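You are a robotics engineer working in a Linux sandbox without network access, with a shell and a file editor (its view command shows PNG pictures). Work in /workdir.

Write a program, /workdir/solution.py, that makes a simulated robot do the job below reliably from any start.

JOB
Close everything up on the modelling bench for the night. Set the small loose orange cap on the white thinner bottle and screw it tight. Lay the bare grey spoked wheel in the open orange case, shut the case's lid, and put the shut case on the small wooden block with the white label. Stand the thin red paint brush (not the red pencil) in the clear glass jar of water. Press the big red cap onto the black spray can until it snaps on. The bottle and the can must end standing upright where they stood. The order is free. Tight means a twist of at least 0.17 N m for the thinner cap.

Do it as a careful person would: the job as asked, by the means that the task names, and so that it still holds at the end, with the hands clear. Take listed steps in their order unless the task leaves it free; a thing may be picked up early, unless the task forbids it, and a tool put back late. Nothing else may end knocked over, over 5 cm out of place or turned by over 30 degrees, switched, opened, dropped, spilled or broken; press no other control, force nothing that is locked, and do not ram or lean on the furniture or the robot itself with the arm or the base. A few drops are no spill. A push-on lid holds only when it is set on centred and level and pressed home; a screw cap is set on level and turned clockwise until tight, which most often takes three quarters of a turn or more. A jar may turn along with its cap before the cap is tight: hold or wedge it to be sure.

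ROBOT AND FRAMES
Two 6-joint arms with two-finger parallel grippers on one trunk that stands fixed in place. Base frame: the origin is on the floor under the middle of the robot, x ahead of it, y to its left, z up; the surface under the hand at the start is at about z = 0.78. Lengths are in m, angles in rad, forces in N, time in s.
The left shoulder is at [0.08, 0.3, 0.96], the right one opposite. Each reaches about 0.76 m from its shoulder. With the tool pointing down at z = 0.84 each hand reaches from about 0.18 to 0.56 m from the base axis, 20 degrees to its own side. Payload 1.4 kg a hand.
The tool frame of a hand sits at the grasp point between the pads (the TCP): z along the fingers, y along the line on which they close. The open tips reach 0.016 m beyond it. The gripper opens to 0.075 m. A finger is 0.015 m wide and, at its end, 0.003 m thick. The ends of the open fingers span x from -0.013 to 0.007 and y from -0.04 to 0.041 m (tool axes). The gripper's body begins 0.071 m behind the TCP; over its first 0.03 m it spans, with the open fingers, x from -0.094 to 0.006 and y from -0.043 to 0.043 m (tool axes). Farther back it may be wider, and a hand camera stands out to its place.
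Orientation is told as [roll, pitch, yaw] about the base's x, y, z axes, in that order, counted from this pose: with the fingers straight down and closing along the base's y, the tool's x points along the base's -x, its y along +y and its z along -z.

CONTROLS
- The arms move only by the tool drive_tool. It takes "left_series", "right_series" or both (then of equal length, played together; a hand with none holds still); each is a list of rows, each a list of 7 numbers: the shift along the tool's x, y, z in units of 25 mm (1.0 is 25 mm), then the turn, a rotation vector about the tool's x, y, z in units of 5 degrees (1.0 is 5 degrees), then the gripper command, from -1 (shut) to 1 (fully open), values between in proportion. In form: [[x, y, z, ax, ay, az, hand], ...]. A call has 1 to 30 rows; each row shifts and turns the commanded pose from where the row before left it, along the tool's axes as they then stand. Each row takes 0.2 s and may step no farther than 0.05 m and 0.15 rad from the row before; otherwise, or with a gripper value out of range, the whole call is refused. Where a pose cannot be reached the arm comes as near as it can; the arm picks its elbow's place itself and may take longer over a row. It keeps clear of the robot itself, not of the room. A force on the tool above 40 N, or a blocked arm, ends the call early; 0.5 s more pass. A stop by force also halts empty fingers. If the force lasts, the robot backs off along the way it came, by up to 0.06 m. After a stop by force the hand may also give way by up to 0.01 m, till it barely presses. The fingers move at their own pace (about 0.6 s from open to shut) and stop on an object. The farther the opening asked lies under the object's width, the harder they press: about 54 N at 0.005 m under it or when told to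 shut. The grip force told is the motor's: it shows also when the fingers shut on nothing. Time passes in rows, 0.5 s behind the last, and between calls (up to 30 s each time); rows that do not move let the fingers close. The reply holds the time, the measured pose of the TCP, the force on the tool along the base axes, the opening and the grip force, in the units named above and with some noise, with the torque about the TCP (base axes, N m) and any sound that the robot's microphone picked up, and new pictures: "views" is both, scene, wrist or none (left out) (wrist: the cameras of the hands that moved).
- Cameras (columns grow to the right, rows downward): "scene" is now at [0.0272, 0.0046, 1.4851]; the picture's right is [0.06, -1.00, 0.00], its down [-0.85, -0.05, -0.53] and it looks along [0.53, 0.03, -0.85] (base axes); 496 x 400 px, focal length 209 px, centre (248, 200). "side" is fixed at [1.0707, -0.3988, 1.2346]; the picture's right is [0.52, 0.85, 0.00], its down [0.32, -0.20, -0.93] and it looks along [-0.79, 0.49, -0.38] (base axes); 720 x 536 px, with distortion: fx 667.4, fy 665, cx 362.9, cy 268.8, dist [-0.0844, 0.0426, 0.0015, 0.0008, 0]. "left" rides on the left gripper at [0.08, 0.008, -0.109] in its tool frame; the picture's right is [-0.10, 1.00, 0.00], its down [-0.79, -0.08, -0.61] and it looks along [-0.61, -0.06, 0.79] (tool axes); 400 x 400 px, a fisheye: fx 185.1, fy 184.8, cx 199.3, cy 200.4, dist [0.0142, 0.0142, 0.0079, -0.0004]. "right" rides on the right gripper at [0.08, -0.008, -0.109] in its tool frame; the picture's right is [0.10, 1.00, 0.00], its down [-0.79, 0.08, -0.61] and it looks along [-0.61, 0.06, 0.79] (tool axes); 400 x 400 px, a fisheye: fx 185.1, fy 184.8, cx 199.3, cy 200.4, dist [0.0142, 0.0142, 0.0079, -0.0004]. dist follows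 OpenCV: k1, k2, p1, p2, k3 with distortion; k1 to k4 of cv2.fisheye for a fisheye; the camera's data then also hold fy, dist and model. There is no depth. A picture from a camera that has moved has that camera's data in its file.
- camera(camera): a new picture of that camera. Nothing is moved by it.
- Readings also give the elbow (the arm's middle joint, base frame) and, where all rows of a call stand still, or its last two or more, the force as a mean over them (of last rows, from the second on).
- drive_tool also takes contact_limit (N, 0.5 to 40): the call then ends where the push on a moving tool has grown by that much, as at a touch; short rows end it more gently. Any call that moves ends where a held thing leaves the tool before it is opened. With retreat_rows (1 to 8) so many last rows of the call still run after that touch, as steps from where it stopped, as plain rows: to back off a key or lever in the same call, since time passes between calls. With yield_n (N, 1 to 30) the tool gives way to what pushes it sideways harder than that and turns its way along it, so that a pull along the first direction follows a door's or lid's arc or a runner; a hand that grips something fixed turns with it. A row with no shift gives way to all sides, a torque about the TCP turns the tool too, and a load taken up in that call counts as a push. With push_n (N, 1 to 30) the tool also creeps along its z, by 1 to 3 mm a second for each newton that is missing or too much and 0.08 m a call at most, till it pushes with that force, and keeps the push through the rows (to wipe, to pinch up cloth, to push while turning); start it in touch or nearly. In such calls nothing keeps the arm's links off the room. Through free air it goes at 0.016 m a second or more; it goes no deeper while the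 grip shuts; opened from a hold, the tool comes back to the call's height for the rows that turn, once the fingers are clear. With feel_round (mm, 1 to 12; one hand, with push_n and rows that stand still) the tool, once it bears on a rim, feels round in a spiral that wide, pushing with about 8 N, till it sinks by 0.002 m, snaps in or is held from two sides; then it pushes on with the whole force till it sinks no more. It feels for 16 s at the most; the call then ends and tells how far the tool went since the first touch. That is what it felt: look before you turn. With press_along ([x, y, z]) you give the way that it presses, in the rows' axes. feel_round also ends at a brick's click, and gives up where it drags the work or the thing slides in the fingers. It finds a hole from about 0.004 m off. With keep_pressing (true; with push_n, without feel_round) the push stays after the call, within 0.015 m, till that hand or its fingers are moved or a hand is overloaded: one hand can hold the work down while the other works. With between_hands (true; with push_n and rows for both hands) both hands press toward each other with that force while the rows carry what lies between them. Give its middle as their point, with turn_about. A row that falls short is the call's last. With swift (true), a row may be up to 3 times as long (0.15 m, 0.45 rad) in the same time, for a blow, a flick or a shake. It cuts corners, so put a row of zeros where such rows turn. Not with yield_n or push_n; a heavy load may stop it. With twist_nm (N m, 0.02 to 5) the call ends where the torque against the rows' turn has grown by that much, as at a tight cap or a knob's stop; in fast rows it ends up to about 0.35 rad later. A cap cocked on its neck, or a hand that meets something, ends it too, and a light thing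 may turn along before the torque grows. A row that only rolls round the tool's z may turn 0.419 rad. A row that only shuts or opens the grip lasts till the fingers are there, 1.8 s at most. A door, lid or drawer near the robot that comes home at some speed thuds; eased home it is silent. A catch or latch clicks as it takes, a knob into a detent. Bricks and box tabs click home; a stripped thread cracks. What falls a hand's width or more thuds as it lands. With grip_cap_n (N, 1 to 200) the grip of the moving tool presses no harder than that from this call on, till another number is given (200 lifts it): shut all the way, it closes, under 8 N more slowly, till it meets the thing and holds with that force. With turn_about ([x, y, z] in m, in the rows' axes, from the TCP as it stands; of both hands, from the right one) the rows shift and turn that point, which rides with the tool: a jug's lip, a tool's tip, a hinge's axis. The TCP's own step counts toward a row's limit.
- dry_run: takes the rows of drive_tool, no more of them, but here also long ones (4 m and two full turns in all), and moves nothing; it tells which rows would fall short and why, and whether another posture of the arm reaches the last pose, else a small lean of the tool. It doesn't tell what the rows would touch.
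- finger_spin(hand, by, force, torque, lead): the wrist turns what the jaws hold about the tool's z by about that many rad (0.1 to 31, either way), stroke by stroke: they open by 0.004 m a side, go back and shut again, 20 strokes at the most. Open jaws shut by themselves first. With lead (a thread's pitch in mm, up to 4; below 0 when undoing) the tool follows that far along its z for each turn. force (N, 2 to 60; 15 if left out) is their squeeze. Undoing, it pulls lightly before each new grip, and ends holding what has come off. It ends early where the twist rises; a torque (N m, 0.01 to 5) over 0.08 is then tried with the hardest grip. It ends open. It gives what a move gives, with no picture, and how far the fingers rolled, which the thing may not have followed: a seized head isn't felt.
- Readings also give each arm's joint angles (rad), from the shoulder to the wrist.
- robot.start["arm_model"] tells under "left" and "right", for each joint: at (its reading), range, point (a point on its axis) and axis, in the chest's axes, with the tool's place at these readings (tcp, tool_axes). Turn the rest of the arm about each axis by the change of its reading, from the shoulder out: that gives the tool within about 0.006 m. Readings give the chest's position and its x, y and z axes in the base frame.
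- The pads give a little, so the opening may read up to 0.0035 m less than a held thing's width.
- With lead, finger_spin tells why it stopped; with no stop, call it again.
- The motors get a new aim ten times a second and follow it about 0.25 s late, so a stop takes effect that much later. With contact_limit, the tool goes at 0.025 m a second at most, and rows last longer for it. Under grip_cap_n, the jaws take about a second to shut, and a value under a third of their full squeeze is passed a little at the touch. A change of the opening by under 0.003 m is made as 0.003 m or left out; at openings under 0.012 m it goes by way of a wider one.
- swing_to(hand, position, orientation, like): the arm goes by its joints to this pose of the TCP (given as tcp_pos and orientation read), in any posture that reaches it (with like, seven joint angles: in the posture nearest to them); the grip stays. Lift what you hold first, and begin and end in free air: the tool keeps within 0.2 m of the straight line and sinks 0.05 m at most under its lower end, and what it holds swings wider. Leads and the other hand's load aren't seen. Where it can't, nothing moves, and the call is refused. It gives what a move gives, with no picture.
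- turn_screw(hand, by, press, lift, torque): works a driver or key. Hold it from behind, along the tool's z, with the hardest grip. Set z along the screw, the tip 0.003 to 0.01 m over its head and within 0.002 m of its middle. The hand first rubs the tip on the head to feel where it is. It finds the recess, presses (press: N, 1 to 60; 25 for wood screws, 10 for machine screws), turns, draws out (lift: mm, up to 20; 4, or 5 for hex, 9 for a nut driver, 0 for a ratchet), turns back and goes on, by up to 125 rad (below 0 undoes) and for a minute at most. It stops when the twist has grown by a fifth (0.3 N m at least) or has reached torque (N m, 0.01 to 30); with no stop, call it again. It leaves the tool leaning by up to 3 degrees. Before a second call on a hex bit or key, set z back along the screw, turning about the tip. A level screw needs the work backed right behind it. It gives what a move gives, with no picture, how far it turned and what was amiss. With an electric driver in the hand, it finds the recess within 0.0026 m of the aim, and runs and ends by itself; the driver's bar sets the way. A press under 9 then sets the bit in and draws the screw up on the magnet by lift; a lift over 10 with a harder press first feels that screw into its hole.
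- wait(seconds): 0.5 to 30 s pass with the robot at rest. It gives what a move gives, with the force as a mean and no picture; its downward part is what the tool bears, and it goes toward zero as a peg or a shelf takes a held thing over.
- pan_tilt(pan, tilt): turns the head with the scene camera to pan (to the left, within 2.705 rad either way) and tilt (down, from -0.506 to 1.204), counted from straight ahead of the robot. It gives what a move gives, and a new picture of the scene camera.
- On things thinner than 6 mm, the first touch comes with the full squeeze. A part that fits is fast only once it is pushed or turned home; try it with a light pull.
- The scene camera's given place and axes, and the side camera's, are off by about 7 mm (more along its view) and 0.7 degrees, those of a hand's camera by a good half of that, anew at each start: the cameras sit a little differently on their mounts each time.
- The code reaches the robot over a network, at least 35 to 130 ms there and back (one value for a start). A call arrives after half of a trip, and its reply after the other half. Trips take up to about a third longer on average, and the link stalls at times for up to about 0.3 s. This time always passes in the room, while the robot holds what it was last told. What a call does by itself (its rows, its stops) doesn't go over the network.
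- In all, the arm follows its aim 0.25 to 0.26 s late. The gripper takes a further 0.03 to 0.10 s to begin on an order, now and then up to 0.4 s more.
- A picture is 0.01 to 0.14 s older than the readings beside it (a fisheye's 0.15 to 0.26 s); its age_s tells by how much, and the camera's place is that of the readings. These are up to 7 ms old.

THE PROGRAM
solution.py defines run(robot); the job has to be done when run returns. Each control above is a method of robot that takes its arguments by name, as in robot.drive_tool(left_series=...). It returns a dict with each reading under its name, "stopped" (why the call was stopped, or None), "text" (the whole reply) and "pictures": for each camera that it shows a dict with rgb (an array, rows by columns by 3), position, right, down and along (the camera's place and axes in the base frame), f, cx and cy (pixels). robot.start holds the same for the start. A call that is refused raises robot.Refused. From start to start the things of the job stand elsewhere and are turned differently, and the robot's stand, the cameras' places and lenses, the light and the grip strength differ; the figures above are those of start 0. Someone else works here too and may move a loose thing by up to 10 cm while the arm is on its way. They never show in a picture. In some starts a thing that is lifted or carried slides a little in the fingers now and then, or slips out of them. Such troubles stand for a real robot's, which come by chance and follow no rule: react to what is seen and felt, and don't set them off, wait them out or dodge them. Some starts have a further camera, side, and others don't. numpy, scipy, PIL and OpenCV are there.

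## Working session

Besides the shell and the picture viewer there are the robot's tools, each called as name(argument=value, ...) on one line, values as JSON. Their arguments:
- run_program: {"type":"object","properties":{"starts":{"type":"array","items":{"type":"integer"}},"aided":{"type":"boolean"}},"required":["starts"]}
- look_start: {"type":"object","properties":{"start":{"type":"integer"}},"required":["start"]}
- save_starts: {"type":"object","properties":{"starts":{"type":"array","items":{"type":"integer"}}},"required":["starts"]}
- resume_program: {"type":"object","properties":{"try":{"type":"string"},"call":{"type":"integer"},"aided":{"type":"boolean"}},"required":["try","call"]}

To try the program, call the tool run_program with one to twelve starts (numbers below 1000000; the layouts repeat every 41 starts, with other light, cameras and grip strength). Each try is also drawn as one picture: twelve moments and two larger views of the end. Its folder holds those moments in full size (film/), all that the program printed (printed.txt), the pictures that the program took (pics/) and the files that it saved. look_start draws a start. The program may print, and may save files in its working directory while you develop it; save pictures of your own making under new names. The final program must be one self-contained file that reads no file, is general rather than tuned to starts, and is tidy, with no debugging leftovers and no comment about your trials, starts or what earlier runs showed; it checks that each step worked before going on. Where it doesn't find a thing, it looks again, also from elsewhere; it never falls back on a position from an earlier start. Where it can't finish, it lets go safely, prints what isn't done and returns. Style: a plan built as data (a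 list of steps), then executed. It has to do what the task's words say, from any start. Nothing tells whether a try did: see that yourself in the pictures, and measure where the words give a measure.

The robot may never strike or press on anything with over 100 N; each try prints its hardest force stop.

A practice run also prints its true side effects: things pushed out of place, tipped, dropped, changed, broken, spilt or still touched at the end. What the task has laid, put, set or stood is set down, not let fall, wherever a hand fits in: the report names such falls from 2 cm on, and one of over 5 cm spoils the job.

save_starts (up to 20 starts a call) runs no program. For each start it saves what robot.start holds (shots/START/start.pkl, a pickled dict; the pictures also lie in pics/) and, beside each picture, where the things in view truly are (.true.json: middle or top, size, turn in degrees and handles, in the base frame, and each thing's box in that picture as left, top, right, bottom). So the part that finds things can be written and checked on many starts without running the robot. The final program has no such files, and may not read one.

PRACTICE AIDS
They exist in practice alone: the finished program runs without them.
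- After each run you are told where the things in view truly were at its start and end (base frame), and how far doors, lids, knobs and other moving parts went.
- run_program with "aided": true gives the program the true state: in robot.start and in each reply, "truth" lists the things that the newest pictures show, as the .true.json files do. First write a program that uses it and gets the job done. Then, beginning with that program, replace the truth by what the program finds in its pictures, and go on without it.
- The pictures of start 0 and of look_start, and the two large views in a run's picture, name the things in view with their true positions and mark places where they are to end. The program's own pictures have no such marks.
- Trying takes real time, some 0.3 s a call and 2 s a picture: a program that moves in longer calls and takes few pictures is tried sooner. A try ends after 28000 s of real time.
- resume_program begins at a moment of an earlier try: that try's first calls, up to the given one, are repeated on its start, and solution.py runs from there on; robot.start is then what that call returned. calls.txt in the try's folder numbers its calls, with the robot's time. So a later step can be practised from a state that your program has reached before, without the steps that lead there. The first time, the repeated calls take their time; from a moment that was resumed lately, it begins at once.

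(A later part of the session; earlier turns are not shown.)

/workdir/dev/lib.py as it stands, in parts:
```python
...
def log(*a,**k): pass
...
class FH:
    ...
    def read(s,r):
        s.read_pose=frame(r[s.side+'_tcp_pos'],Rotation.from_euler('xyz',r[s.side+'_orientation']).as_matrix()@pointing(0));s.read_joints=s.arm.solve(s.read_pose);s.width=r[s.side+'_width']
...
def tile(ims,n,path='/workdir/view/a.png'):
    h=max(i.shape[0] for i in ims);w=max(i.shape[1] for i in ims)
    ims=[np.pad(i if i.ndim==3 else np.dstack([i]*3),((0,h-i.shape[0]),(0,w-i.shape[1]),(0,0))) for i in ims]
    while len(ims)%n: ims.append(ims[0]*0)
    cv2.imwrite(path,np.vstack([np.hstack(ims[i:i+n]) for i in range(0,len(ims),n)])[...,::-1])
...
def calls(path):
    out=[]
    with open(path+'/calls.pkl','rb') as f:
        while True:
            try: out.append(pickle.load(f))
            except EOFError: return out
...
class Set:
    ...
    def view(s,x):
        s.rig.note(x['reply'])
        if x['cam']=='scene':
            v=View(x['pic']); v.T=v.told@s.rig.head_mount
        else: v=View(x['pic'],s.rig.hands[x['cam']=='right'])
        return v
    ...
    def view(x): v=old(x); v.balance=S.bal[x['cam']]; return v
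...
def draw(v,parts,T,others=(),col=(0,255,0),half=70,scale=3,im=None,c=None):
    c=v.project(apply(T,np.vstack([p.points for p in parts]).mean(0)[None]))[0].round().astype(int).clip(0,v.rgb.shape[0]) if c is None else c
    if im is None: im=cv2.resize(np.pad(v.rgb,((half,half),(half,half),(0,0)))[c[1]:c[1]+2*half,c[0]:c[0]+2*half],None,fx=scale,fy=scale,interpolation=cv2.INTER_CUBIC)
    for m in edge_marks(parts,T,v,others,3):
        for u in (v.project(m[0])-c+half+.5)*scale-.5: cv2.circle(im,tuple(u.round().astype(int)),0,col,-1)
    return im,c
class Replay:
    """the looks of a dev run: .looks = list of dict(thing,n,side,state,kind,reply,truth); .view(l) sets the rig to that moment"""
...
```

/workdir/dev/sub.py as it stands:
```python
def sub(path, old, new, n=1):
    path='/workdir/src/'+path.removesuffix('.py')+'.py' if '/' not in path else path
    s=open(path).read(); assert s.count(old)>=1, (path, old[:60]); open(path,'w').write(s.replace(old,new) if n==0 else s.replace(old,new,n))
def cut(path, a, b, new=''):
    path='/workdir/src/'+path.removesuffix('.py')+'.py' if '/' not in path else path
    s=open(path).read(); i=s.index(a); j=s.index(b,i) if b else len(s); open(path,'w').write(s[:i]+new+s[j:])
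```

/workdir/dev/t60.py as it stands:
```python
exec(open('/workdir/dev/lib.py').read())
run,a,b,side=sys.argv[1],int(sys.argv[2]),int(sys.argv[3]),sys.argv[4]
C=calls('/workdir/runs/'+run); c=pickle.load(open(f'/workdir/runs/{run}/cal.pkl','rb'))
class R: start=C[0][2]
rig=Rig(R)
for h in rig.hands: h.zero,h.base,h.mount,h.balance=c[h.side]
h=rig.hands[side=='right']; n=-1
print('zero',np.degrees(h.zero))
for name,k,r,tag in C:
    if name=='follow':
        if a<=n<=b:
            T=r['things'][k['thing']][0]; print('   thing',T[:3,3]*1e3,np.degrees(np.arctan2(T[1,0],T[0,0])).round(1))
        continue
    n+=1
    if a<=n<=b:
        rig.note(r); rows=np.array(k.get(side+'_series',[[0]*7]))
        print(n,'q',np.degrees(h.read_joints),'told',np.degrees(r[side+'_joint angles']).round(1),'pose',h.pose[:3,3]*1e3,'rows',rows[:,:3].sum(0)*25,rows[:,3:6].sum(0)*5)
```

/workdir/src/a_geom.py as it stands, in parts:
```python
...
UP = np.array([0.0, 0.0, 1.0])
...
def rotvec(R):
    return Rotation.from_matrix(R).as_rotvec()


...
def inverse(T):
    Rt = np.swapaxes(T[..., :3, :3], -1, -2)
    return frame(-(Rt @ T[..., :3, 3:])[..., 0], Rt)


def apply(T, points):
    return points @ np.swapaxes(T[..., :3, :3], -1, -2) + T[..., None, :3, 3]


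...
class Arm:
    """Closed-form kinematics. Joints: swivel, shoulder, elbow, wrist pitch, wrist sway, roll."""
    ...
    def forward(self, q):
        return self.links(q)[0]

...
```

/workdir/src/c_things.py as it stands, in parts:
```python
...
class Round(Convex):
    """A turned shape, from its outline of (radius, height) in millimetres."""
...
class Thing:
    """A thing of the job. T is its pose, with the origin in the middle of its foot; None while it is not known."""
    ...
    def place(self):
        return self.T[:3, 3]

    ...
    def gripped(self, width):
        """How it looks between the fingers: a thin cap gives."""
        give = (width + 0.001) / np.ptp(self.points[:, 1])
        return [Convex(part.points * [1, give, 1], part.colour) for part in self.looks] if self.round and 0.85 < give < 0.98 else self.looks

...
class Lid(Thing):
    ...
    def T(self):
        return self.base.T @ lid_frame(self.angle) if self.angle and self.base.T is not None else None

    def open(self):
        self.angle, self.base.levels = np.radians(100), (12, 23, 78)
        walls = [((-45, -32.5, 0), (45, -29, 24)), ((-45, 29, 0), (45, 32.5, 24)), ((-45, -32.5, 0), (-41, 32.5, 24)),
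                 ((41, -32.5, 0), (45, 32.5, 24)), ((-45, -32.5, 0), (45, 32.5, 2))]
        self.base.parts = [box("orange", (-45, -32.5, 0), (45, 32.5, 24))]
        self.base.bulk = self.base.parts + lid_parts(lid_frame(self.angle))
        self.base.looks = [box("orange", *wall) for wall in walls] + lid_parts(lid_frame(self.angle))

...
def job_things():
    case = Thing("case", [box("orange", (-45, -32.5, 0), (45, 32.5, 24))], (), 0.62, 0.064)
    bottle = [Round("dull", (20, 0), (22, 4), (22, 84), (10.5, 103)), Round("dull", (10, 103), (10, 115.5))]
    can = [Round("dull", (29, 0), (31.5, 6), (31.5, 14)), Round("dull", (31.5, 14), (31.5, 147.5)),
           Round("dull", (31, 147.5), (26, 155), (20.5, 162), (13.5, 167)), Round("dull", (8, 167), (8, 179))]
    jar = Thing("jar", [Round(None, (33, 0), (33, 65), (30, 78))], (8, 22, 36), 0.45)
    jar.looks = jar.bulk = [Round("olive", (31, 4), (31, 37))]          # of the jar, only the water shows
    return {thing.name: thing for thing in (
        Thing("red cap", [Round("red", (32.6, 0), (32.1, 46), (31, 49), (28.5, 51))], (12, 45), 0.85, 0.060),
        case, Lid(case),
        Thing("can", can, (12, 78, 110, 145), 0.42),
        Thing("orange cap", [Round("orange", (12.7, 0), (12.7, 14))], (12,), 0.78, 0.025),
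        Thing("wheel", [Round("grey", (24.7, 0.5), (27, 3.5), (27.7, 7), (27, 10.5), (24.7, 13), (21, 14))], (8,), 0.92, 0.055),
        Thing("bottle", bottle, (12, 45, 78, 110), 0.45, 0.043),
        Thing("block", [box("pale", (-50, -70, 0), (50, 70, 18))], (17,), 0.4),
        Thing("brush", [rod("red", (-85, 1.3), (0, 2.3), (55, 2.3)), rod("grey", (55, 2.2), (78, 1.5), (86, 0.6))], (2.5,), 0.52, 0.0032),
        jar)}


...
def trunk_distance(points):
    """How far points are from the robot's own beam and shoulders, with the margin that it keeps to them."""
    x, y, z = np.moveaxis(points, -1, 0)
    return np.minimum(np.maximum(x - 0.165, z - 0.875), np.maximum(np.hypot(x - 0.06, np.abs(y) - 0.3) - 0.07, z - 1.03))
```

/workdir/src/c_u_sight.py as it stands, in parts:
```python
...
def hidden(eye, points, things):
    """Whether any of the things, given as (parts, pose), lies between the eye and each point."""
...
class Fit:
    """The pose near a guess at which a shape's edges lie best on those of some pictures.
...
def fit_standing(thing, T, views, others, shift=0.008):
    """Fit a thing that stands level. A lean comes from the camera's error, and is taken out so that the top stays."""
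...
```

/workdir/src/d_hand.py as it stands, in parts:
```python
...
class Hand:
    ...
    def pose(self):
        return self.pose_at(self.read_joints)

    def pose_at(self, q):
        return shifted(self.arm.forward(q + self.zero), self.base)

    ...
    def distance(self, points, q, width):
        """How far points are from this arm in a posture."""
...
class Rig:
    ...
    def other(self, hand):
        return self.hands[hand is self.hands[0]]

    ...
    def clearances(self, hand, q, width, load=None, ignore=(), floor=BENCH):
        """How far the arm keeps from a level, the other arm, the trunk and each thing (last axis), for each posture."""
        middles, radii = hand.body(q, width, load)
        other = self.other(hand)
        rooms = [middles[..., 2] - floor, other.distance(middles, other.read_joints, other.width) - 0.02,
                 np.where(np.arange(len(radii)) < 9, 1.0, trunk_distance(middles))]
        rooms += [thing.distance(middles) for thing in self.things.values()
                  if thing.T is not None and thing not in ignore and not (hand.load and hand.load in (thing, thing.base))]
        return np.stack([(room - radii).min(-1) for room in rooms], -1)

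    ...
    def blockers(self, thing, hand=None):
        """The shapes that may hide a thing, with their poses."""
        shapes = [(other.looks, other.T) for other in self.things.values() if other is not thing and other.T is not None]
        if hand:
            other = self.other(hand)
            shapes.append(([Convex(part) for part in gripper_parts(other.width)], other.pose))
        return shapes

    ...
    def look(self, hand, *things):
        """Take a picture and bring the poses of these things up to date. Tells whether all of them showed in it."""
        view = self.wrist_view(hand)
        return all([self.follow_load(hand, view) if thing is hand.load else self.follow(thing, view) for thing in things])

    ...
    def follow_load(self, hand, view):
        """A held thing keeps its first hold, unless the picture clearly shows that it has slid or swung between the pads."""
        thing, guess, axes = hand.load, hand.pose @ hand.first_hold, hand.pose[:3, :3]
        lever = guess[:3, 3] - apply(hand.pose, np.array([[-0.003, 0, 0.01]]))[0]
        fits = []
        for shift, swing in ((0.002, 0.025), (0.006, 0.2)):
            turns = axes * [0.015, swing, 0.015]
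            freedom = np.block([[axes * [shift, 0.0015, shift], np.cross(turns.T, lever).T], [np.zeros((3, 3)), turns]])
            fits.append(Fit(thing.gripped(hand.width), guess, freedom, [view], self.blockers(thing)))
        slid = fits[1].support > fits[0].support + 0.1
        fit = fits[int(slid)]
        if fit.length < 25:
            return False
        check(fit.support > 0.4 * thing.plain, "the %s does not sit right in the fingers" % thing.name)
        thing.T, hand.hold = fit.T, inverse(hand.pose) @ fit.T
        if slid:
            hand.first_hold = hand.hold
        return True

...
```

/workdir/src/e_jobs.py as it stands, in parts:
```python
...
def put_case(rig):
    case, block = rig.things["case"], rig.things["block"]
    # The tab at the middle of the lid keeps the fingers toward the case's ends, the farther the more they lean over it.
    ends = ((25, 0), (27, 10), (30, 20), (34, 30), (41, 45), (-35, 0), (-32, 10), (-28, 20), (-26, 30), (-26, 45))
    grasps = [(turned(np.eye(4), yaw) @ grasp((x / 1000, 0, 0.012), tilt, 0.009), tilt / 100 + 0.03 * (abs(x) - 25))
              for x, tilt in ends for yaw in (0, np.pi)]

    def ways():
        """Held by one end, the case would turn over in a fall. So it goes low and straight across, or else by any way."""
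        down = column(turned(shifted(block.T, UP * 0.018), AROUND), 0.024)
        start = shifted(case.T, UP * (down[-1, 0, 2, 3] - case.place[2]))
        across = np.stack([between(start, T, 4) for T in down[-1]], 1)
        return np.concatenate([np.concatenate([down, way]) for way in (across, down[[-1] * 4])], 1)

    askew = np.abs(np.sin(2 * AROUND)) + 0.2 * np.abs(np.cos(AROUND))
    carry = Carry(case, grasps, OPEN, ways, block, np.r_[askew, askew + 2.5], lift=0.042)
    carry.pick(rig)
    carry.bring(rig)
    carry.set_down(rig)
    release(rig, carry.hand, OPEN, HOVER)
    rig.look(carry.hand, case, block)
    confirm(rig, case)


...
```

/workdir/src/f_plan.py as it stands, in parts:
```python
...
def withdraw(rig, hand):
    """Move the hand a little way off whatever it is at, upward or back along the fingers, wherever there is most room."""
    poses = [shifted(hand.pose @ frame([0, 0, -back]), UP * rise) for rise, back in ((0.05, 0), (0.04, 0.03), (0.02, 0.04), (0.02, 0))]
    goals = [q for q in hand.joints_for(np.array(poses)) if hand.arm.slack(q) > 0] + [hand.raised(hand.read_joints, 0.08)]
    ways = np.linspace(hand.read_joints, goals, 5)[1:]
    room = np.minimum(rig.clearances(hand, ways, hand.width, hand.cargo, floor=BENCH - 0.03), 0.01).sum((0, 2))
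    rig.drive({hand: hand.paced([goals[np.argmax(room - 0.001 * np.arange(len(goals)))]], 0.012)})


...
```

```bash
cd /workdir; awk '/===== lay the wheel/{c++} c>=2' runs/030_start74/log.txt | cut -c1-190 | grep -v "n2 p.*pic$\|open lid" | head -64
```

```text
===== lay the wheel in the case
plan wheel 4.56 right q [  6.   6. 147.  -7.  -3.  -3.] [ 39.   6. 147.  -6.   4.   9.]
plan wheel 4.56 right q [  6.   6. 147.  -7.  -3.  -3.] [ 39.   6. 147.  -6.   4.   9.]
  #140 t281  r n12 p[ 366 -263  854] F[3 0 1] w75.1 g0   
      =  wheel e[-1  2 -2] tilt0/0 sup 0.87/155 
  #142 t284  r n4 p[ 368 -264  826] F[0 2 2] w75.1 g0   
      =  wheel e[ 1  1 -3] tilt0/0 sup 0.82/163 
  #144 t286  r n2 p[ 369 -265  824] F[-2  1 -1] w75.1 g0   
  #145 t286  r n2 p[ 370 -265  825] F[ 1  1 -1] w75.1 g0   
      =  wheel e[ 2  1 -2] tilt0/0 sup 0.82/165 
  #147 t289  r n5 p[ 369 -265  804] F[-2  1  6] w74.8 g0   
  #148 t290  r n2 p[ 369 -265  803] F[-1  0  8] w74.8 g0   
  #149 t291  r n3 p[ 369 -265  803] F[-3  0  8] w55.1 g53   
  #150 t293  r n4 p[ 369 -265  818] F[ 0  0 -2] w55.1 g53   
      = held wheel e[ 5  1 -3] tilt7/0 sup 0.90/114 0.92/111 
  #152 t295  r n3 p[ 368 -265  852] F[ 1 -1 -4] w55.1 g53   
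   route 8 level
  #153 t298  r n12 p[ 296 -117  852] F[-3 -3  0] w55.1 g53   
      = held wheel e[ 2  7 -3] tilt1/6 sup 0.88/111 0.91/111 
      =  case e[-3  3  0] yaw-0 tilt0/0 sup 0.70/908 
  #155 t300  r n2 p[ 298 -113  839] F[ 2 -1  2] w55.1 g53   
      = held wheel e[ 1  7 -3] tilt0/6 sup 0.86/113 0.88/109 
      =  case e[-3  3 -1] yaw-0 tilt0/0 sup 0.72/823 
  #157 t304  r n10 p[ 313 -101  823] F[ 0 -1  9] w55.1 g52   
  #158 t305  r n4 p[ 297 -113  837] F[ 0 -1 -3] w55.1 g53   
  #159 t306  r n2 p[ 297 -113  837] F[ 0 -1 -3] w55.1 g53   
  #160 t307  r n2 p[ 298 -112  839] F[ 1  1 -3] w55.1 g53   
      = held wheel e[10 13 -6] tilt13/8 sup 0.48/108 0.83/107 moved 10
      =  case e[-2  3 -1] yaw-0 tilt0/0 sup 0.72/726 moved 11
  #162 t310  r n5 p[ 291 -116  837] F[2 2 0] w55.1 g53   
  #163 t311  r n2 p[ 292 -116  837] F[1 2 0] w55.1 g52   
  #164 t312  r n2 p[ 292 -116  837] F[0 1 1] w55.1 g53   
  #165 t313  r n2 p[ 292 -116  837] F[0 2 1] w55.1 g52   
      = held wheel e[11 15 -2] tilt5/3 sup 0.73/103 0.72/105 
      =  case e[-2  2  0] yaw-1 tilt0/0 sup 0.72/825 
  #167 t315  r n3 p[ 292 -116  837] F[-1  3  1] w55.1 g53   
  #168 t316  r n3 p[ 291 -117  836] F[-1  0 -1] w55.1 g53   
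  #169 t317  r n3 p[ 290 -118  836] F[ 0  0 -1] w55.1 g53   
  #170 t319  r n4 p[ 290 -117  838] F[2 1 0] w55.1 g53   
      = held wheel e[10 15 -4] tilt8/3 sup 0.76/106 0.76/106 
      =  case e[-2  2 -1] yaw-1 tilt0/0 sup 0.73/769 
  #172 t321  r n4 p[ 290 -117  837] F[ 2  2 -3] w55.1 g53   
  #173 t323  r n4 p[ 290 -118  837] F[ 2  1 -1] w55.1 g53   
  #174 t324  r n4 p[ 288 -119  836] F[ 3  4 -3] w55.1 g53   
  #175 t326  r n5 p[ 287 -120  836] F[ 3  3 -3] w55.1 g53   
TROUBLE the right hand does not get to the case
  #176 t327  r n2 p[ 286 -120  836] F[ 2  2 -1] w55.1 g53   
  #177 t329  r n7 p[ 274 -127  900] F[ 1  1 -3] w55.1 g53   
   route 8 level
  #178 t333  r n17 p[ 390 -276  839] F[ 1 -1  3] w55.1 g53   
   miss [ 3.7 -1.2 -7.6 17.8  6.2 -3.7]
  #179 t336  r n11 p[ 401 -277  812] F[0 0 4] w55.1 g53   
  #180 t337  r n3 p[ 401 -277  812] F[0 1 3] w70.2 g0   
  #181 t338  r n4 p[ 404 -277  848] F[ 1  1 -4] w70.2 g0   
  #182 t342  r n14 p[ 250 -580 1021] F[-3  6 -4] w70.2 g0   
  #183 t344  l n10 p[ 381  308 1044] F[ 3  1 -2] w75.1 g0   
  #185 t347  l n6 p[ 286  246 1056] F[0 2 4] w75.1 g0   
  #187 t350  l n7 p[ 453  345 1056] F[ 3 -2  1] w75.1 g0   
  #189 t353  l n8 p[ 479  226 1072] F[ 7 -1  5] w75.1 g0   
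  #191 t356  l n8 p[ 402  166 1062] F[-4  2 -4] w75.1 g0   
  #193 t359  l n6 p[ 372  204 1047] F[-3  2 -3] w75.1 g0   
  #195 t366  l n23 p[ 251  581 1021] F[-2 -3 -1] w75.1 g0   
  #196 t368  r n9 p[ 369 -326 1048] F[6 0 3] w70.2 g0   
  #198 t370  r n5 p[ 266 -250 1062] F[ 2 -2  4] w70.2 g0   
```

```bash
cd /workdir; python3 dev/t60.py 030_start74 153 178 right | cut -c1-220 | grep -v thing | sed 's/told[^]]*\]//'; python3 - <<'E'
exec(open('/workdir/dev/lib.py').read())
C=[c for c in calls('/workdir/runs/030_start74') if c[0]!='follow']
for n in (157,158,175): print(n,[l for l in C[n][2]['text'].split('\n') if not l.startswith(('left','chest','head','truth'))][:14])
print(np.degrees(Arm(C[0][2],'right').limits).T)
E
```

```text
zero [-0.13  0.16 -0.22  3.37  0.42 -0.93]
153 q [ 37.92  -8.16 149.91  -0.66   1.2    3.47]  pose [ 298.31 -123.94  840.87] rows [-21.32 144.81  21.66] [-14.02  -5.93 -20.36]
154 q [ 37.82  -8.15 149.91  -0.68   0.95   3.31]  pose [ 298.3  -123.82  840.86] rows [0. 0. 0.] [0. 0. 0.]
155 q [ 38.55  -4.42 150.48  -4.84   1.59   3.48]  pose [ 300.51 -119.63  827.95] rows [12.91  1.51 12.79] [ 0.37  1.14 -0.62]
156 q [ 38.57  -4.42 150.51  -4.87   1.6    3.49]  pose [ 300.41 -119.63  827.85] rows [0. 0. 0.] [0. 0. 0.]
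157 q [ 38.69   2.11 152.86 -18.57   1.79   3.62]  pose [ 315.83 -107.11  811.1 ] rows [20.26  0.05 25.18] [ 0.13 -0.15 -0.09]
158 q [ 38.83  -4.31 150.88  -5.43   2.14   3.86]  pose [ 299.95 -119.97  826.54] rows [-25.18   0.64 -26.54] [-0.03 -0.46  0.02]
159 q [ 38.96  -4.29 150.85  -5.3    2.19   3.58]  pose [ 299.46 -119.89  826.37] rows [-1.23  0.14 -0.37] [ 0.02 -0.11 -0.54]
160 q [ 38.88  -4.33 150.47  -5.06   2.07   3.55]  pose [ 300.87 -118.87  828.03] rows [-2.3   0.05 -0.18] [-0.08 -0.38  0.51]
161 q [ 38.88  -4.33 150.47  -5.06   2.07   3.55]  pose [ 300.87 -118.87  828.03] rows [0. 0. 0.] [0. 0. 0.]
162 q [ 38.82  -8.52 162.11 -22.47   0.98   2.06]  pose [ 295.   -121.41  824.46] rows [ 9.49  0.6  -3.23] [ -1.88 -11.85  -1.78]
163 q [ 38.59  -8.47 162.33 -23.09   0.7    1.89]  pose [ 295.71 -121.45  824.59] rows [ 3.1  -1.55  0.02] [ 0.51  0.38 -0.01]
164 q [ 38.59  -8.47 162.33 -23.09   0.7    1.89]  pose [ 295.71 -121.45  824.59] rows [0.   0.84 0.31] [-0.13 -0.03 -0.1 ]
165 q [ 38.59  -8.44 162.34 -23.13   0.7    1.89]  pose [ 295.71 -121.45  824.49] rows [-0.02  0.01  0.33] [-0.   -0.03  0.  ]
166 q [ 38.58  -8.48 162.37 -23.12   0.7    1.89]  pose [ 295.61 -121.55  824.49] rows [0. 0. 0.] [0. 0. 0.]
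167 q [ 38.58  -8.48 162.37 -23.12   0.7    1.89]  pose [ 295.61 -121.55  824.49] rows [ 2.14 -2.54 -1.53] [ 0.26 -2.46  1.25]
168 q [ 38.54  -8.44 161.44 -20.8    0.62   1.91]  pose [ 294.14 -122.67  823.57] rows [ 1.86 -1.47 -0.34] [0.22 0.16 0.16]
169 q [ 38.45  -8.35 159.65 -16.92   0.4    1.56]  pose [ 292.78 -123.85  823.52] rows [ 1.37 -0.07 -0.47] [ 0.    0.06 -0.  ]
170 q [ 38.55  -8.33 157.75 -13.55   0.38   1.39]  pose [ 293.04 -123.09  825.93] rows [ 2.26 -0.11 -0.36] [ 0.01  0.24 -0.01]
171 q [ 38.55  -8.29 157.63 -13.35   0.37   1.39]  pose [ 293.03 -123.1   825.96] rows [0. 0. 0.] [0. 0. 0.]
172 q [ 38.45  -7.58 156.28 -11.28   0.33   1.23]  pose [ 293.27 -123.5   825.35] rows [-1.24 -0.48  0.14] [-0.1   1.52  0.15]
173 q [ 38.38  -7.86 156.32 -10.86   0.31   1.22]  pose [ 292.54 -124.5   825.6 ] rows [ 0.27 -0.05 -0.88] [-0.   -0.15  0.  ]
174 q [ 38.34  -7.92 156.5  -10.59   0.09   1.24]  pose [ 290.6  -125.42  824.37] rows [ 2.74 -0.14 -0.22] [ 0.01  0.35 -0.  ]
175 q [ 38.22  -8.13 156.14  -9.34  -0.04   0.99]  pose [ 289.41 -126.85  824.63] rows [ 1.67 -0.13 -0.7 ] [ 0.01  0.15 -0.  ]
176 q [ 38.3   -8.11 156.16  -9.37   0.01   1.05]  pose [ 289.22 -126.66  824.53] rows [0. 0. 0.] [0. 0. 0.]
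177 q [ 38.68 -14.78 138.57  25.5   -0.37   0.25]  pose [ 275.66 -134.5   891.15] rows [-25.87   3.09 -64.6 ] [-0.48 10.34 -1.46]
178 q [  0.67   0.89 147.25  -9.11 -11.67 -18.17]  pose [ 389.1  -275.91  827.83] rows [  71.96 -176.95   41.98] [16.34 -8.71  9.45]
157 ['t: 303.8', 'right_tcp_pos: [0.3128, -0.1007, 0.8229]', 'right_orientation: [0.029, -0.761, 0.588]', 'right_force: [0.0, -0.7, 8.6]', 'right_torque: [-0.14, 0.24, 0.01]', 'right_width: 0.0551', 'right_finger_force: 52.2', 'right_joint angles: [0.674, 0.038, 0.0, 2.667, -0.323, 1.6, 0.063]', 'right_elbow: [0.083, -0.2812, 1.224]', "right joints allow a turn about the tool's z of: [0.0, -1.92]"]
158 ['t: 305.2', 'right_tcp_pos: [0.2974, -0.1132, 0.8372]', 'right_orientation: [0.017, -0.679, 0.591]', 'right_force: [0.3, -0.8, -2.9]', 'right_torque: [0.07, -0.09, 0.06]', 'right_width: 0.0551', 'right_finger_force: 53.1', 'right_joint angles: [0.677, -0.073, 0.0, 2.632, -0.096, 1.606, 0.066]', 'right_elbow: [0.061, -0.299, 1.223]', "right joints allow a turn about the tool's z of: [2.094, -2.269]"]
175 ['t: 325.6', 'right_tcp_pos: [0.2867, -0.1204, 0.8358]', 'right_orientation: [0.016, -0.721, 0.644]', 'right_force: [3.2, 3.4, -2.8]', 'right_torque: [-0.01, 0.06, -0.03]', 'right_width: 0.0551', 'right_finger_force: 52.9', 'right_joint angles: [0.668, -0.14, 0.0, 2.724, -0.164, 1.571, 0.017]', 'right_elbow: [0.0469, -0.31, 1.2211]', "right joints allow a turn about the tool's z of: [0.0, -1.396]"]
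[[-114.59  -88.      2.    -88.    -88.   -118.  ]
 [ 114.59  118.    175.     88.     88.    118.  ]]
```

```bash
cd /workdir; python3 dev/t60.py 030_start74 145 153 right | cut -c1-220 | sed 's/told[^]]*\]//'; for f in runs/029_*/log.txt runs/030_*/log.txt; do echo -n "$(echo $f | sed 's/runs\///; s/_start/:/; s/\/log.txt//') "; grep -m1 "plan wheel" $f | sed 's/\[/ /g;s/\]/ /g' | awk '{printf "T%d ", 180-$7-$8-$9}'; grep "held wheel" $f | head -2 | sed 's/.*e\[ *\(-\?[0-9]*\) *\(-\?[0-9]*\) *\(-\?[0-9]*\)\].*tilt\([0-9]*\)\/\([0-9A-Za-z]*\).*/[\1 \2 \3]t\4\/\5/' | tr '\n' ' '; echo -n "| "; done | fold -w 220
```

```text
zero [-0.13  0.16 -0.22  3.37  0.42 -0.93]
145 q [  5.48   2.97 144.39  -0.68  -2.62  -2.94]  pose [ 368.15 -265.94  815.23] rows [-2.38  0.59 -2.8 ] [-0.01 -0.61 -0.15]
146 q [  5.5    3.02 144.38  -0.71  -2.61  -2.92]  pose [ 368.25 -265.85  815.13] rows [0. 0. 0.] [0. 0. 0.]
   thing [ 375.96 -264.41  777.15] 9.8
147 q [  5.52   7.35 146.31  -6.87  -2.66  -3.  ]  pose [ 367.56 -265.75  794.18] rows [20.4   0.88 22.35] [-0.2   1.35 -0.  ]
148 q [  5.56   7.47 146.32  -6.83  -2.48  -2.93]  pose [ 367.04 -266.06  793.52] rows [14.88  0.21 -0.49] [0.05 3.1  0.2 ]
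149 q [  5.62   7.5  146.31  -6.86  -2.4   -3.07]  pose [ 367.14 -266.07  793.42] rows [0. 0. 0.] [0. 0. 0.]
150 q [  5.48   4.47 144.93  -2.43  -2.56  -3.14]  pose [ 367.63 -266.34  807.97] rows [-31.12  -0.81 -17.48] [ 0.21 -4.19 -0.18]
151 q [  5.48   4.47 144.93  -2.43  -2.56  -3.14]  pose [ 367.63 -266.34  807.97] rows [0. 0. 0.] [0. 0. 0.]
   thing [ 377.12 -264.72  792.31] 9.8
152 q [  5.56  -1.98 141.33   7.73  -2.51  -3.08]  pose [ 366.19 -266.16  842.11] rows [-18.91   1.04 -29.41] [ 0.19  0.07 -0.17]
153 q [ 37.92  -8.16 149.91  -0.66   1.2    3.47]  pose [ 298.31 -123.94  840.87] rows [-21.32 144.81  21.66] [-14.02  -5.93 -20.36]
029:54 T17 [0 -8 0]t5/1 [-1 -7 -3]t0/5 | 029:58 T1 [-1 3 -2]t0/0 [1 5 -1]t1/2 | 029:60 T37 [-2 -10 1]t5/3 [3 -4 -3]t0/5 | 029:61 T15 [0 3 -4]t3/0 [-1 7 -3]t2/3 | 029:62 T12 [0 3 -4]t3/0 [-1 4 0]t3/2 | 029:65 T1 [-1 0 -1]
t2/1 [-1 2 0]t2/3 | 029:66 T12 [-3 -1 -2]t3/0 [-3 3 0]t2/4 | 029:67 T-3 [-2 4 -1]t2/1 [-2 4 0]t1/1 | 029:68 T30 [7 6 -5]t6/1 [-2 8 -2]t1/6 | 029:69 T21 [3 4 -5]t7/1 [3 7 -4]t1/6 | 029:71 T-1 [-4 3 -2]t1/1 [-5 1 1]t4/1 | 
029:72 T21 [3 -9 0]t6/1 [4 3 -2]t1/7 | 030:72 T21 [1 -5 1]t5/1 [4 0 -2]t0/5 | 030:73 T12 [-1 -5 3]t3/2 [1 -2 0]t1/2 | 030:74 T38 [7 2 -4]t7/1 [5 8 -2]t1/6 | 030:75 T1 [-2 -4 1]t1/1 [-2 -5 -1]t2/4 | 030:76 T1 [-1 7 -3]t1/
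0 [0 8 -1]t2/2 | 030:78 T2 [-2 0 -2]t2/1 [-1 4 -1]t0/2 | 030:79 T-9 [-3 8 -1]t1/1 [1 7 0]t1/2 | 030:80 T2 [-2 2 -2]t2/0 [-1 4 -1]t2/2 | 030:82 T-1 [-3 1 -1]t2/0 [-2 5 -1]t1/2 | 030:84 T29 [5 7 -5]t6/0 [-1 7 -3]t1/5 | 030
:85 T24 [6 9 -7]t6/0 [-3 9 -3]t1/5 | 030:88 T27 [0 -9 3]t4/1 [-4 -2 0]t3/4 | 
```

```bash
cd /workdir; awk '/===== lay the wheel/{c++} c>=1' runs/030_start72/log.txt | cut -c1-190 | grep -v "n2 p.*pic$\|open lid" | awk '/TROUBLE/{print; s=1} /=====/{s=0} !s' | head -75
```

```text
===== lay the wheel in the case
plan wheel 2.58 left q [-53.  48.  78.  33.   0.  -2.] [-25.  62.  51.  46.  -3. -10.]
plan wheel 2.58 left q [-53.  48.  78.  33.   0.  -2.] [-25.  62.  51.  46.  -3. -10.]
  #48 t117  l n18 p[ 486  276 1045] F[-9  1 -5] w74.9 g0   
  #49 t122  l n17 p[ 356 -100  856] F[1 0 2] w74.9 g0   
      =  wheel e[ 0 -4  1] tilt0/0 sup 0.92/153 
  #51 t124  l n4 p[ 359 -103  827] F[-1  2  3] w74.9 g0   
  #52 t125  l n2 p[ 359 -102  823] F[-1  2  0] w74.9 g0   
  #53 t126  l n2 p[ 360 -103  824] F[ 0 -1 -1] w74.9 g0   
      =  wheel e[ 0 -5  2] tilt0/0 sup 0.91/172 
  #55 t129  l n5 p[ 359 -104  803] F[ 3 -3  3] w74.9 g0   
  #56 t130  l n2 p[ 359 -103  802] F[0 1 4] w74.9 g0   
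  #57 t131  l n3 p[ 356 -105  802] F[-1  2  4] w54.7 g52   
  #58 t133  l n4 p[ 357 -104  814] F[ 3 -4 -2] w54.7 g52   
      = held wheel e[ 1 -5  1] tilt5/1 sup 0.90/118 0.95/120 
  #60 t135  l n4 p[ 356 -105  850] F[-4  7 -2] w54.7 g52   
   route 3 
  #61 t141  l n16 p[556  70 850] F[-11   5  -1] w54.7 g52   
      = held wheel e[ 4  0 -2] tilt0/5 sup 0.17/50 0.26/8 
TROUBLE the wheel does not sit right in the fingers
===== lay the wheel in the case
plan wheel 2.60 left q [-53.  48.  77.  33.   0.  -2.] [-25.  63.  50.  46.  -3. -10.]
plan wheel 2.60 left q [-53.  48.  77.  33.   0.  -2.] [-25.  63.  50.  46.  -3. -10.]
  #98 t247  l n18 p[ 480  292 1045] F[-1  2  1] w74.9 g0   
  #99 t251  l n18 p[ 356 -104  852] F[-6  7  0] w74.9 g0   
      =  wheel e[ 2 -4  0] tilt0/0 sup 0.10/165 0.91/136 moved 58
plan wheel 2.61 left q [-47.  51.  72.  35.  -1.  -5.] [-25.  63.  50.  46.  -3. -10.]
  #101 t255  l n6 p[407 -72 851] F[0 1 2] w74.9 g0   
      =  wheel e[ 1 -3  0] tilt0/0 sup 0.95/157 
  #103 t258  l n4 p[407 -72 828] F[ 4 -6  2] w74.9 g0   
  #104 t259  l n2 p[407 -71 824] F[ 1 -2  1] w74.9 g0   
      =  wheel e[ 2 -3  0] tilt0/0 sup 0.89/171 
  #106 t262  l n5 p[408 -72 803] F[-1  1  2] w74.9 g0   
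  #107 t263  l n2 p[407 -72 802] F[ 1 -2  4] w74.9 g0   
  #108 t264  l n3 p[406 -73 801] F[ 1 -1  4] w55.0 g52   
  #109 t266  l n4 p[406 -72 813] F[-3  1 -2] w55.0 g52   
      = held wheel e[ 2 -5  1] tilt5/0 sup 0.88/121 0.94/118 
  #111 t268  l n4 p[405 -73 848] F[-1  1 -3] w55.0 g52   
   route 3 
  #112 t273  l n15 p[553  68 848] F[1 0 1] w55.0 g52   
   miss [ 0.  -0.9  1.5 -0.6 -0.1 -0.2]
      = held wheel e[ 4 -1 -2] tilt0/5 sup 0.08/28 0.00/37 
TROUBLE the wheel does not sit right in the fingers
===== screw the orange cap tight
screw plan 1.53 310.0 [-0.06  0.02  0.01] lean -21.0
  #149 t380  l n20 p[ 558  291 1053] F[1 0 2] w74.9 g0   
  #150 t385  l n20 p[ 391 -172  908] F[-1 -1  3] w74.9 g0   
      =  orange cap e[-3  4  2] tilt0/0 sup 0.87/66 moved 6
  #152 t388  l n6 p[ 406 -189  866] F[-3  4  2] w74.9 g0   
  #153 t389  l n2 p[ 408 -193  868] F[-2  3  2] w74.9 g0   
  #154 t390  l n2 p[ 409 -193  870] F[ 1 -2  0] w74.9 g0   
  #155 t391  l n2 p[ 407 -191  867] F[ 0  0 -1] w74.9 g0   
      =  orange cap e[-3  4  1] tilt0/0 sup 0.76/74 
  #157 t394  l n5 p[ 433 -222  856] F[-5  7  2] w74.9 g0   
  #158 t395  l n2 p[ 432 -220  854] F[ 2 -3  0] w74.9 g0   
      =  orange cap e[-3  4  1] tilt0/0 sup 0.63/20 
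  #160 t398  l n3 p[ 432 -220  854] F[ 1 -2  0] w42.9 g31   
  #161 t400  l n4 p[ 430 -217  855] F[ 1 -1 -3] w42.9 g31   
  #162 t402  l n10 p[ 372 -196  855] F[ 4 -6 -2] w42.9 g31   
  #163 t403  l n3 p[ 373 -196  857] F[ 2 -4 -3] w42.9 g30   
  #164 t404  l n2 p[ 373 -197  859] F[ 1 -1 -4] w42.9 g31   
  #165 t406  l n2 p[ 373 -197  859] F[ 1 -1 -2] w42.9 g31   
  #166 t407  l n2 p[ 374 -196  859] F[ 0 -2 -4] w42.9 g31   
  #167 t411  r n16 p[ 404 -226  961] F[-8  0 -2] w40.0 g0   
      =  orange cap e[0 3 0] tilt0/1 sup 0.92/81 
  #169 t414  r n6 p[ 387 -204  937] F[1 0 2] w34.9 g0   
  #170 t415  r n2 p[ 386 -203  936] F[-7  0  0] w34.9 g0   
      =  orange cap e[ 0  2 -1] tilt0/1 sup 0.89/102 
  #172 t417  r n3 p[ 385 -200  915] F[0 0 2] w34.9 g0   
  #173 t418  r n4 p[ 384 -199  913] F[-9  0 -1] w34.9 g0   
  #174 t420  r n3 p[ 384 -200  913] F[-5 -1  0] w24.6 g52   
  #175 t424  r n12 p[ 385 -204  915] F[ 5 -1  1] w24.6 g52   
  #176 t426  r n3 p[ 385 -203  915] F[3 0 0] w33.6 g0   
  #177 t428  r n8 p[ 384 -197  913] F[-6 -1 -2] w33.6 g0   
  #178 t429  r n3 p[ 384 -198  913] F[-2 -1  0] w25.0 g52   
```

```bash
cd /workdir; cat > dev/t65.py <<'E'
exec(open('/workdir/dev/lib.py').read())
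ims=[]
for run,name,idx in eval(sys.argv[1]):
    R=Replay(run); L=[l for l in R.looks if l['thing']==name and l['kind']=='follow_load']
    for i in idx:
        l=L[i]; v=R.view(l); rig=R.rig; th=rig.things[name]; h=v.hand; before=h.pose@h.first_hold
        try: rig.follow_load(h,v)
        except Trouble as e: print(e)
        oth=rig.blockers(th); looks=th.gripped(h.width)
        im,c=draw(v,looks,before,oth,(0,0,255),half=60,scale=4)
        im,c=draw(v,looks,th.T,oth,(0,255,0),half=60,scale=4,im=im,c=c)
        cv2.putText(im,'%s #%d'%(run,l['n']),(4,16),0,.5,(255,255,0)); ims.append(im)
tile(ims,3)
E
python3 dev/t65.py "[('030_start74','wheel',[0,1]),('030_start72','wheel',[0,1]),('030_start85','wheel',[0]),('030_start82','wheel',[0])]"
```

```text
the wheel does not sit right in the fingers
```

View /workdir/view/a.png

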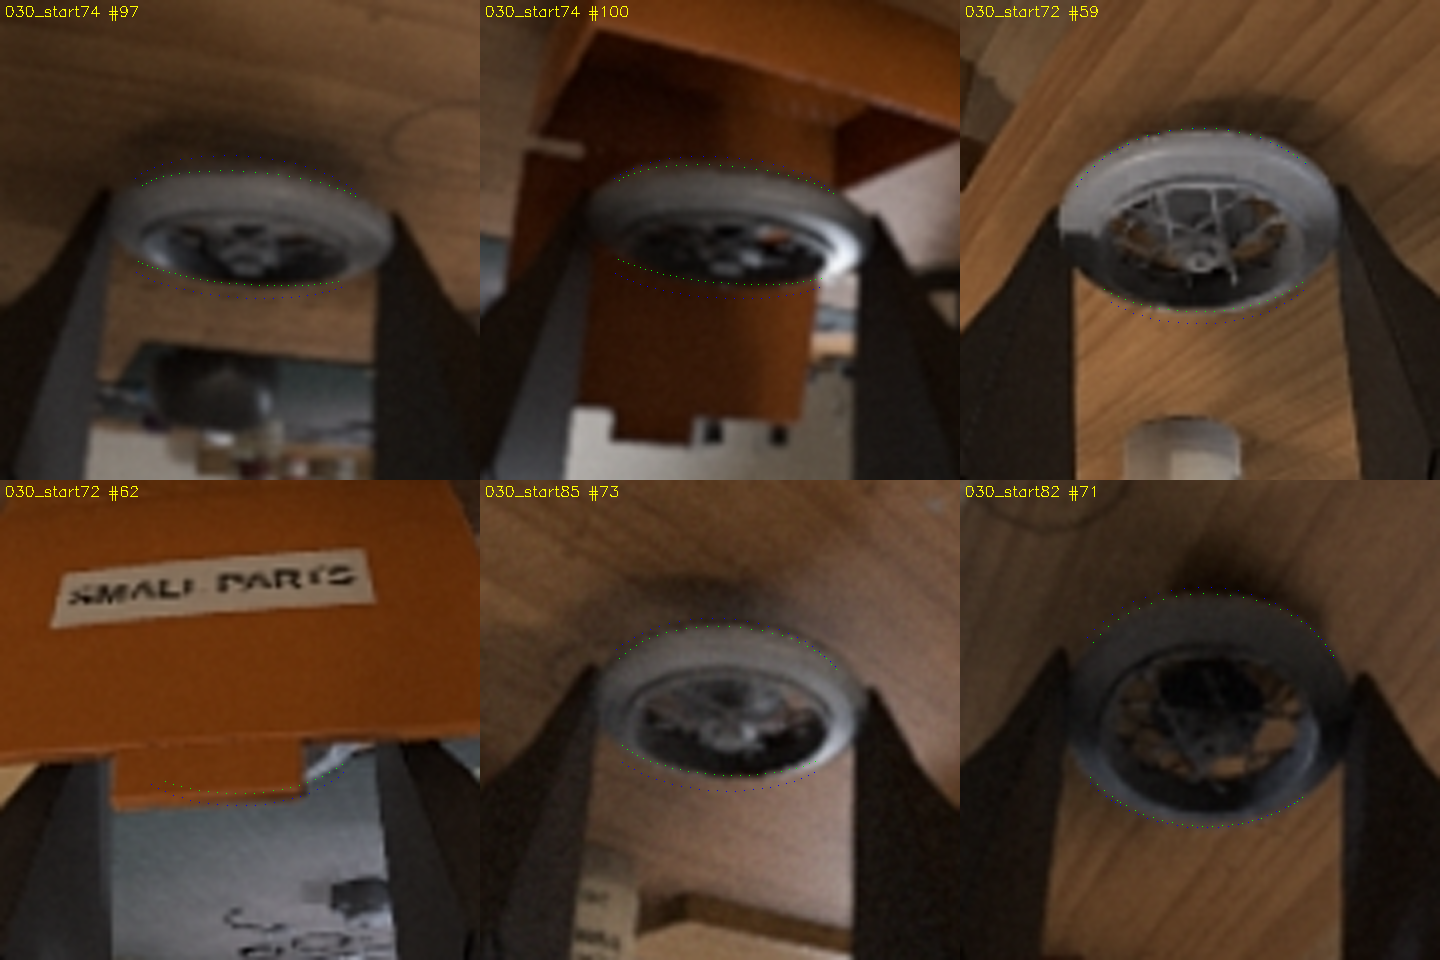

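```bash
cd /workdir; cat > dev/t66.py <<'E'
exec(open('/workdir/dev/lib.py').read())
D=[]
for run in sorted(glob.glob('/workdir/runs/029_*')+glob.glob('/workdir/runs/030_*')):
    R=Replay(os.path.basename(run)); L=[l for l in R.looks if l['thing']=='wheel' and l['kind']=='follow_load']
    l=L[0]; v=R.view(l); h=v.hand; t=l['truth']['grey spoked wheel']
    D.append((v,h.pose,h.pose@h.first_hold,np.degrees(np.arccos(-h.pose[2,2])),t.get('tilt')))
D.sort(key=lambda d:d[3])
print('tool',np.array([d[3] for d in D]).round())
def torus(Ro,r,zc=7.3,rz=None):
    a=np.radians([-75,-45,-20,0,20,45,75]); rz=rz or r
    return Round('grey',*[(Ro-r+r*np.cos(x),zc+rz*np.sin(x)) for x in a])
for name,sh in [('old',job_things()['wheel'].looks[0])]+[((Ro,r),torus(Ro,r)) for Ro in (27.5,28) for r in (3.5,4,4.5,5,5.5,6)]:
    out=[]
    for v,P,guess,tl,tt in D:
        axes=P[:3,:3]; lever=guess[:3,3]-apply(P,np.array([[-0.003,0,0.01]]))[0]; turns=axes*[0.015,0.1,0.015]
        fr=np.block([[axes*[.003,.0015,.003],np.cross(turns.T,lever).T],[np.zeros((3,3)),turns]])
        f=Fit([sh],guess,fr,[v]); 
        out.append((np.degrees(rotvec(f.T[:3,:3]@guess[:3,:3].T)@axes[:,1]),f.support,*((f.T[:3,3]-guess[:3,3])@axes*1e3)))
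    o=np.array(out); hi=np.array([d[3]>16 for d in D])
    print(name,'swing lo %.1f hi %.1f sd %.1f'%(o[~hi,0].mean(),o[hi,0].mean(),o[:,0].std()),'sup %.3f'%o[:,1].mean(),'shift lo',o[~hi,2:].mean(0),'hi',o[hi,2:].mean(0))
E
python3 dev/t66.py
```

```text
tool [ 0.  0.  1.  1.  1.  1.  5.  5. 10. 10. 10. 14. 14. 15. 15. 19. 20. 24. 25. 29. 30. 31. 34. 35.]
old swing lo 3.5 hi 7.5 sd 2.3 sup 0.890 shift lo [ 0.88  0.58 -0.57] hi [ 1.36  0.71 -0.22]
(27.5, 3.5) swing lo -0.7 hi 0.8 sd 1.3 sup 0.894 shift lo [ 1.13  0.53 -1.51] hi [ 2.13  0.54 -1.51]
(27.5, 4) swing lo -0.3 hi 1.5 sd 1.4 sup 0.894 shift lo [ 1.17  0.54 -1.44] hi [ 2.12  0.52 -1.35]
(27.5, 4.5) swing lo 0.1 hi 2.2 sd 1.5 sup 0.894 shift lo [ 1.2   0.54 -1.37] hi [ 2.13  0.52 -1.22]
(27.5, 5) swing lo 0.6 hi 2.9 sd 1.6 sup 0.893 shift lo [ 1.24  0.53 -1.3 ] hi [ 2.11  0.53 -1.02]
(27.5, 5.5) swing lo 1.0 hi 3.7 sd 1.7 sup 0.893 shift lo [ 1.28  0.53 -1.23] hi [ 2.09  0.52 -0.83]
(27.5, 6) swing lo 1.5 hi 4.5 sd 1.9 sup 0.893 shift lo [ 1.31  0.53 -1.14] hi [ 2.12  0.53 -0.71]
(28, 3.5) swing lo -0.1 hi 1.2 sd 1.2 sup 0.895 shift lo [ 0.2   0.58 -0.17] hi [ 1.53  0.55 -0.62]
(28, 4) swing lo 0.3 hi 1.9 sd 1.3 sup 0.895 shift lo [ 0.24  0.58 -0.11] hi [ 1.58  0.55 -0.54]
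(28, 4.5) swing lo 0.7 hi 2.6 sd 1.4 sup 0.895 shift lo [ 0.27  0.58 -0.03] hi [ 1.55  0.54 -0.35]
(28, 5) swing lo 1.1 hi 3.3 sd 1.5 sup 0.894 shift lo [0.3  0.58 0.05] hi [ 1.57  0.55 -0.22]
(28, 5.5) swing lo 1.6 hi 4.1 sd 1.7 sup 0.894 shift lo [0.35 0.58 0.12] hi [ 1.56  0.55 -0.03]
(28, 6) swing lo 2.0 hi 4.9 sd 1.8 sup 0.893 shift lo [0.35 0.58 0.23] hi [1.55 0.56 0.14]
```

```bash
cd /workdir; grep -n -A4 "^def apply\|^def inverse\|^def between" src/a_geom.py; python3 - <<'E'
exec(open('dev/sub.py').read())
sub('c_things','''    return {thing.name: thing for thing in (''','''    wheel = Thing("wheel", [Round("grey", (24.7, 0.5), (27, 3.5), (27.7, 7), (27, 10.5), (24.7, 13), (21, 14))], (8,), 0.92, 0.055)
    wheel.looks = [Round("grey", (25.4, 3.9), (27, 4.8), (28, 7.3), (27, 9.8), (25.4, 10.7))]           # its rim
    return {thing.name: thing for thing in (''')
sub('c_things','''        Thing("wheel", [Round("grey", (24.7, 0.5), (27, 3.5), (27.7, 7), (27, 10.5), (24.7, 13), (21, 14))], (8,), 0.92, 0.055),
''','''        wheel,
''')
sub('d_hand','''        rooms = [middles[..., 2] - floor, other.distance(middles, other.read_joints, other.width) - 0.02,
                 np.where(np.arange(len(radii)) < 9, 1.0, trunk_distance(middles))]''','''        as_read = apply(hand.arm.forward(q) @ inverse(hand.pose_at(q)), middles)          # the robot guards its trunk by its readings
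        rooms = [middles[..., 2] - floor, other.distance(middles, other.read_joints, other.width) - 0.02,
                 np.where(np.arange(len(radii)) < 9, 1.0, trunk_distance(as_read))]''')
sub('d_hand','''        fits = []
        for shift, swing in''','''        others, fits = self.blockers(thing), []
        log('   hidden %.2f' % hidden(view.eye, apply(guess, thing.outline), others).mean())
        if hidden(view.eye, apply(guess, thing.outline), others).mean() > 0.5:
            return False
        for shift, swing in''')
sub('d_hand','[view], self.blockers(thing)))\n        slid','[view], others))\n        slid')
sub('f_plan','0.001 * np.arange(len(goals)))]], 0.012)})','0.001 * np.arange(len(goals)))]], 0.012)}, free=True)')
sub('e_jobs','AROUND), 0.024)\n        start','AROUND), 0.04)\n        start')
sub('e_jobs','lift=0.042)','lift=0.052)')
sub('e_jobs','"""Held by one end, the case would turn over in a fall. So it goes low and straight across, or else by any way."""','"""Held by one end, the case may sag, and would turn over in a high fall. So it goes straight across at a middle height if it can."""')
E
cat > dev/t67.py <<'E'
exec(open('/workdir/dev/lib.py').read())
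import collections
O=collections.defaultdict(list); W=[]
for run in sorted(glob.glob('/workdir/runs/029_*')+glob.glob('/workdir/runs/030_*')):
    R=Replay(os.path.basename(run))
    for l in R.looks:
        if l['kind']=='follow_load':
            v=R.view(l); h=v.hand; th=h.load
            O[th.name].append(hidden(v.eye,apply(h.pose@h.first_hold,th.outline),R.rig.blockers(th)).mean())
        elif l['thing']=='wheel':
            v=R.view(l); th=R.rig.things['wheel']; t=l['truth']['grey spoked wheel']
            old=job_things()['wheel']; old.looks=old.parts; o=[]
            for x in (old,th):
                f=fit_standing(x,th.T,[v],R.rig.blockers(th,v.hand)); o+=[f.support,*((f.T[:3,3]+UP*.007-t['centre'])*1e3)]
            if abs(o[1])+abs(o[2])<20: W.append([th.T[2,3]>0.7805 and np.linalg.norm(th.place[:2]-R.rig.things['case'].place[:2])<.03]+o)
for k,x in O.items(): print(k,len(x),np.sort(x)[::-1][:8])
W=np.array(W)
for inside in (0,1):
    w=W[W[:,0]==inside,1:]; print(inside,len(w),'mean',w.mean(0),'sd',w.std(0),'min sup',w[:,0].min().round(2),w[:,4].min().round(2))
E
python3 dev/t67.py
```

```text
53:def inverse(T):
54-    Rt = np.swapaxes(T[..., :3, :3], -1, -2)
55-    return frame(-(Rt @ T[..., :3, 3:])[..., 0], Rt)
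56-
57-
58:def apply(T, points):
59-    return points @ np.swapaxes(T[..., :3, :3], -1, -2) + T[..., None, :3, 3]
60-
61-
62-def shifted(T, by):
--
71:def between(A, B, steps):
72-    """Poses on the straight way from A to B, without A."""
73-    s = np.arange(1, steps + 1)[:, None] / steps
74-    turn = rotvec(A[:3, :3].T @ B[:3, :3])
75-    return frame(A[:3, 3] + s * (B[:3, 3] - A[:3, 3]), A[:3, :3] @ rot(s * turn))
orange cap 167 [0.17 0.17 0.17 0.17 0.17 0.17 0.17 0.17]
wheel 104 [1. 1. 1. 1. 1. 1. 1. 1.]
case 54 [0.02 0.   0.   0.   0.   0.   0.   0.  ]
red cap 113 [0.07 0.07 0.07 0.07 0.07 0.07 0.07 0.07]
brush 76 [0. 0. 0. 0. 0. 0. 0. 0.]
0 71 mean [ 0.87 -1.    0.27 -0.78  0.91 -1.75  0.52  0.14] sd [0.16 2.19 4.64 1.64 0.16 1.56 3.9  1.67] min sup 0.0 0.0
1 16 mean [ 0.59 -0.61  1.34 -1.3   0.58 -0.66  2.19 -1.42] sd [0.39 4.66 3.7  0.65 0.42 2.   4.15 0.61] min sup 0.0 0.0
```

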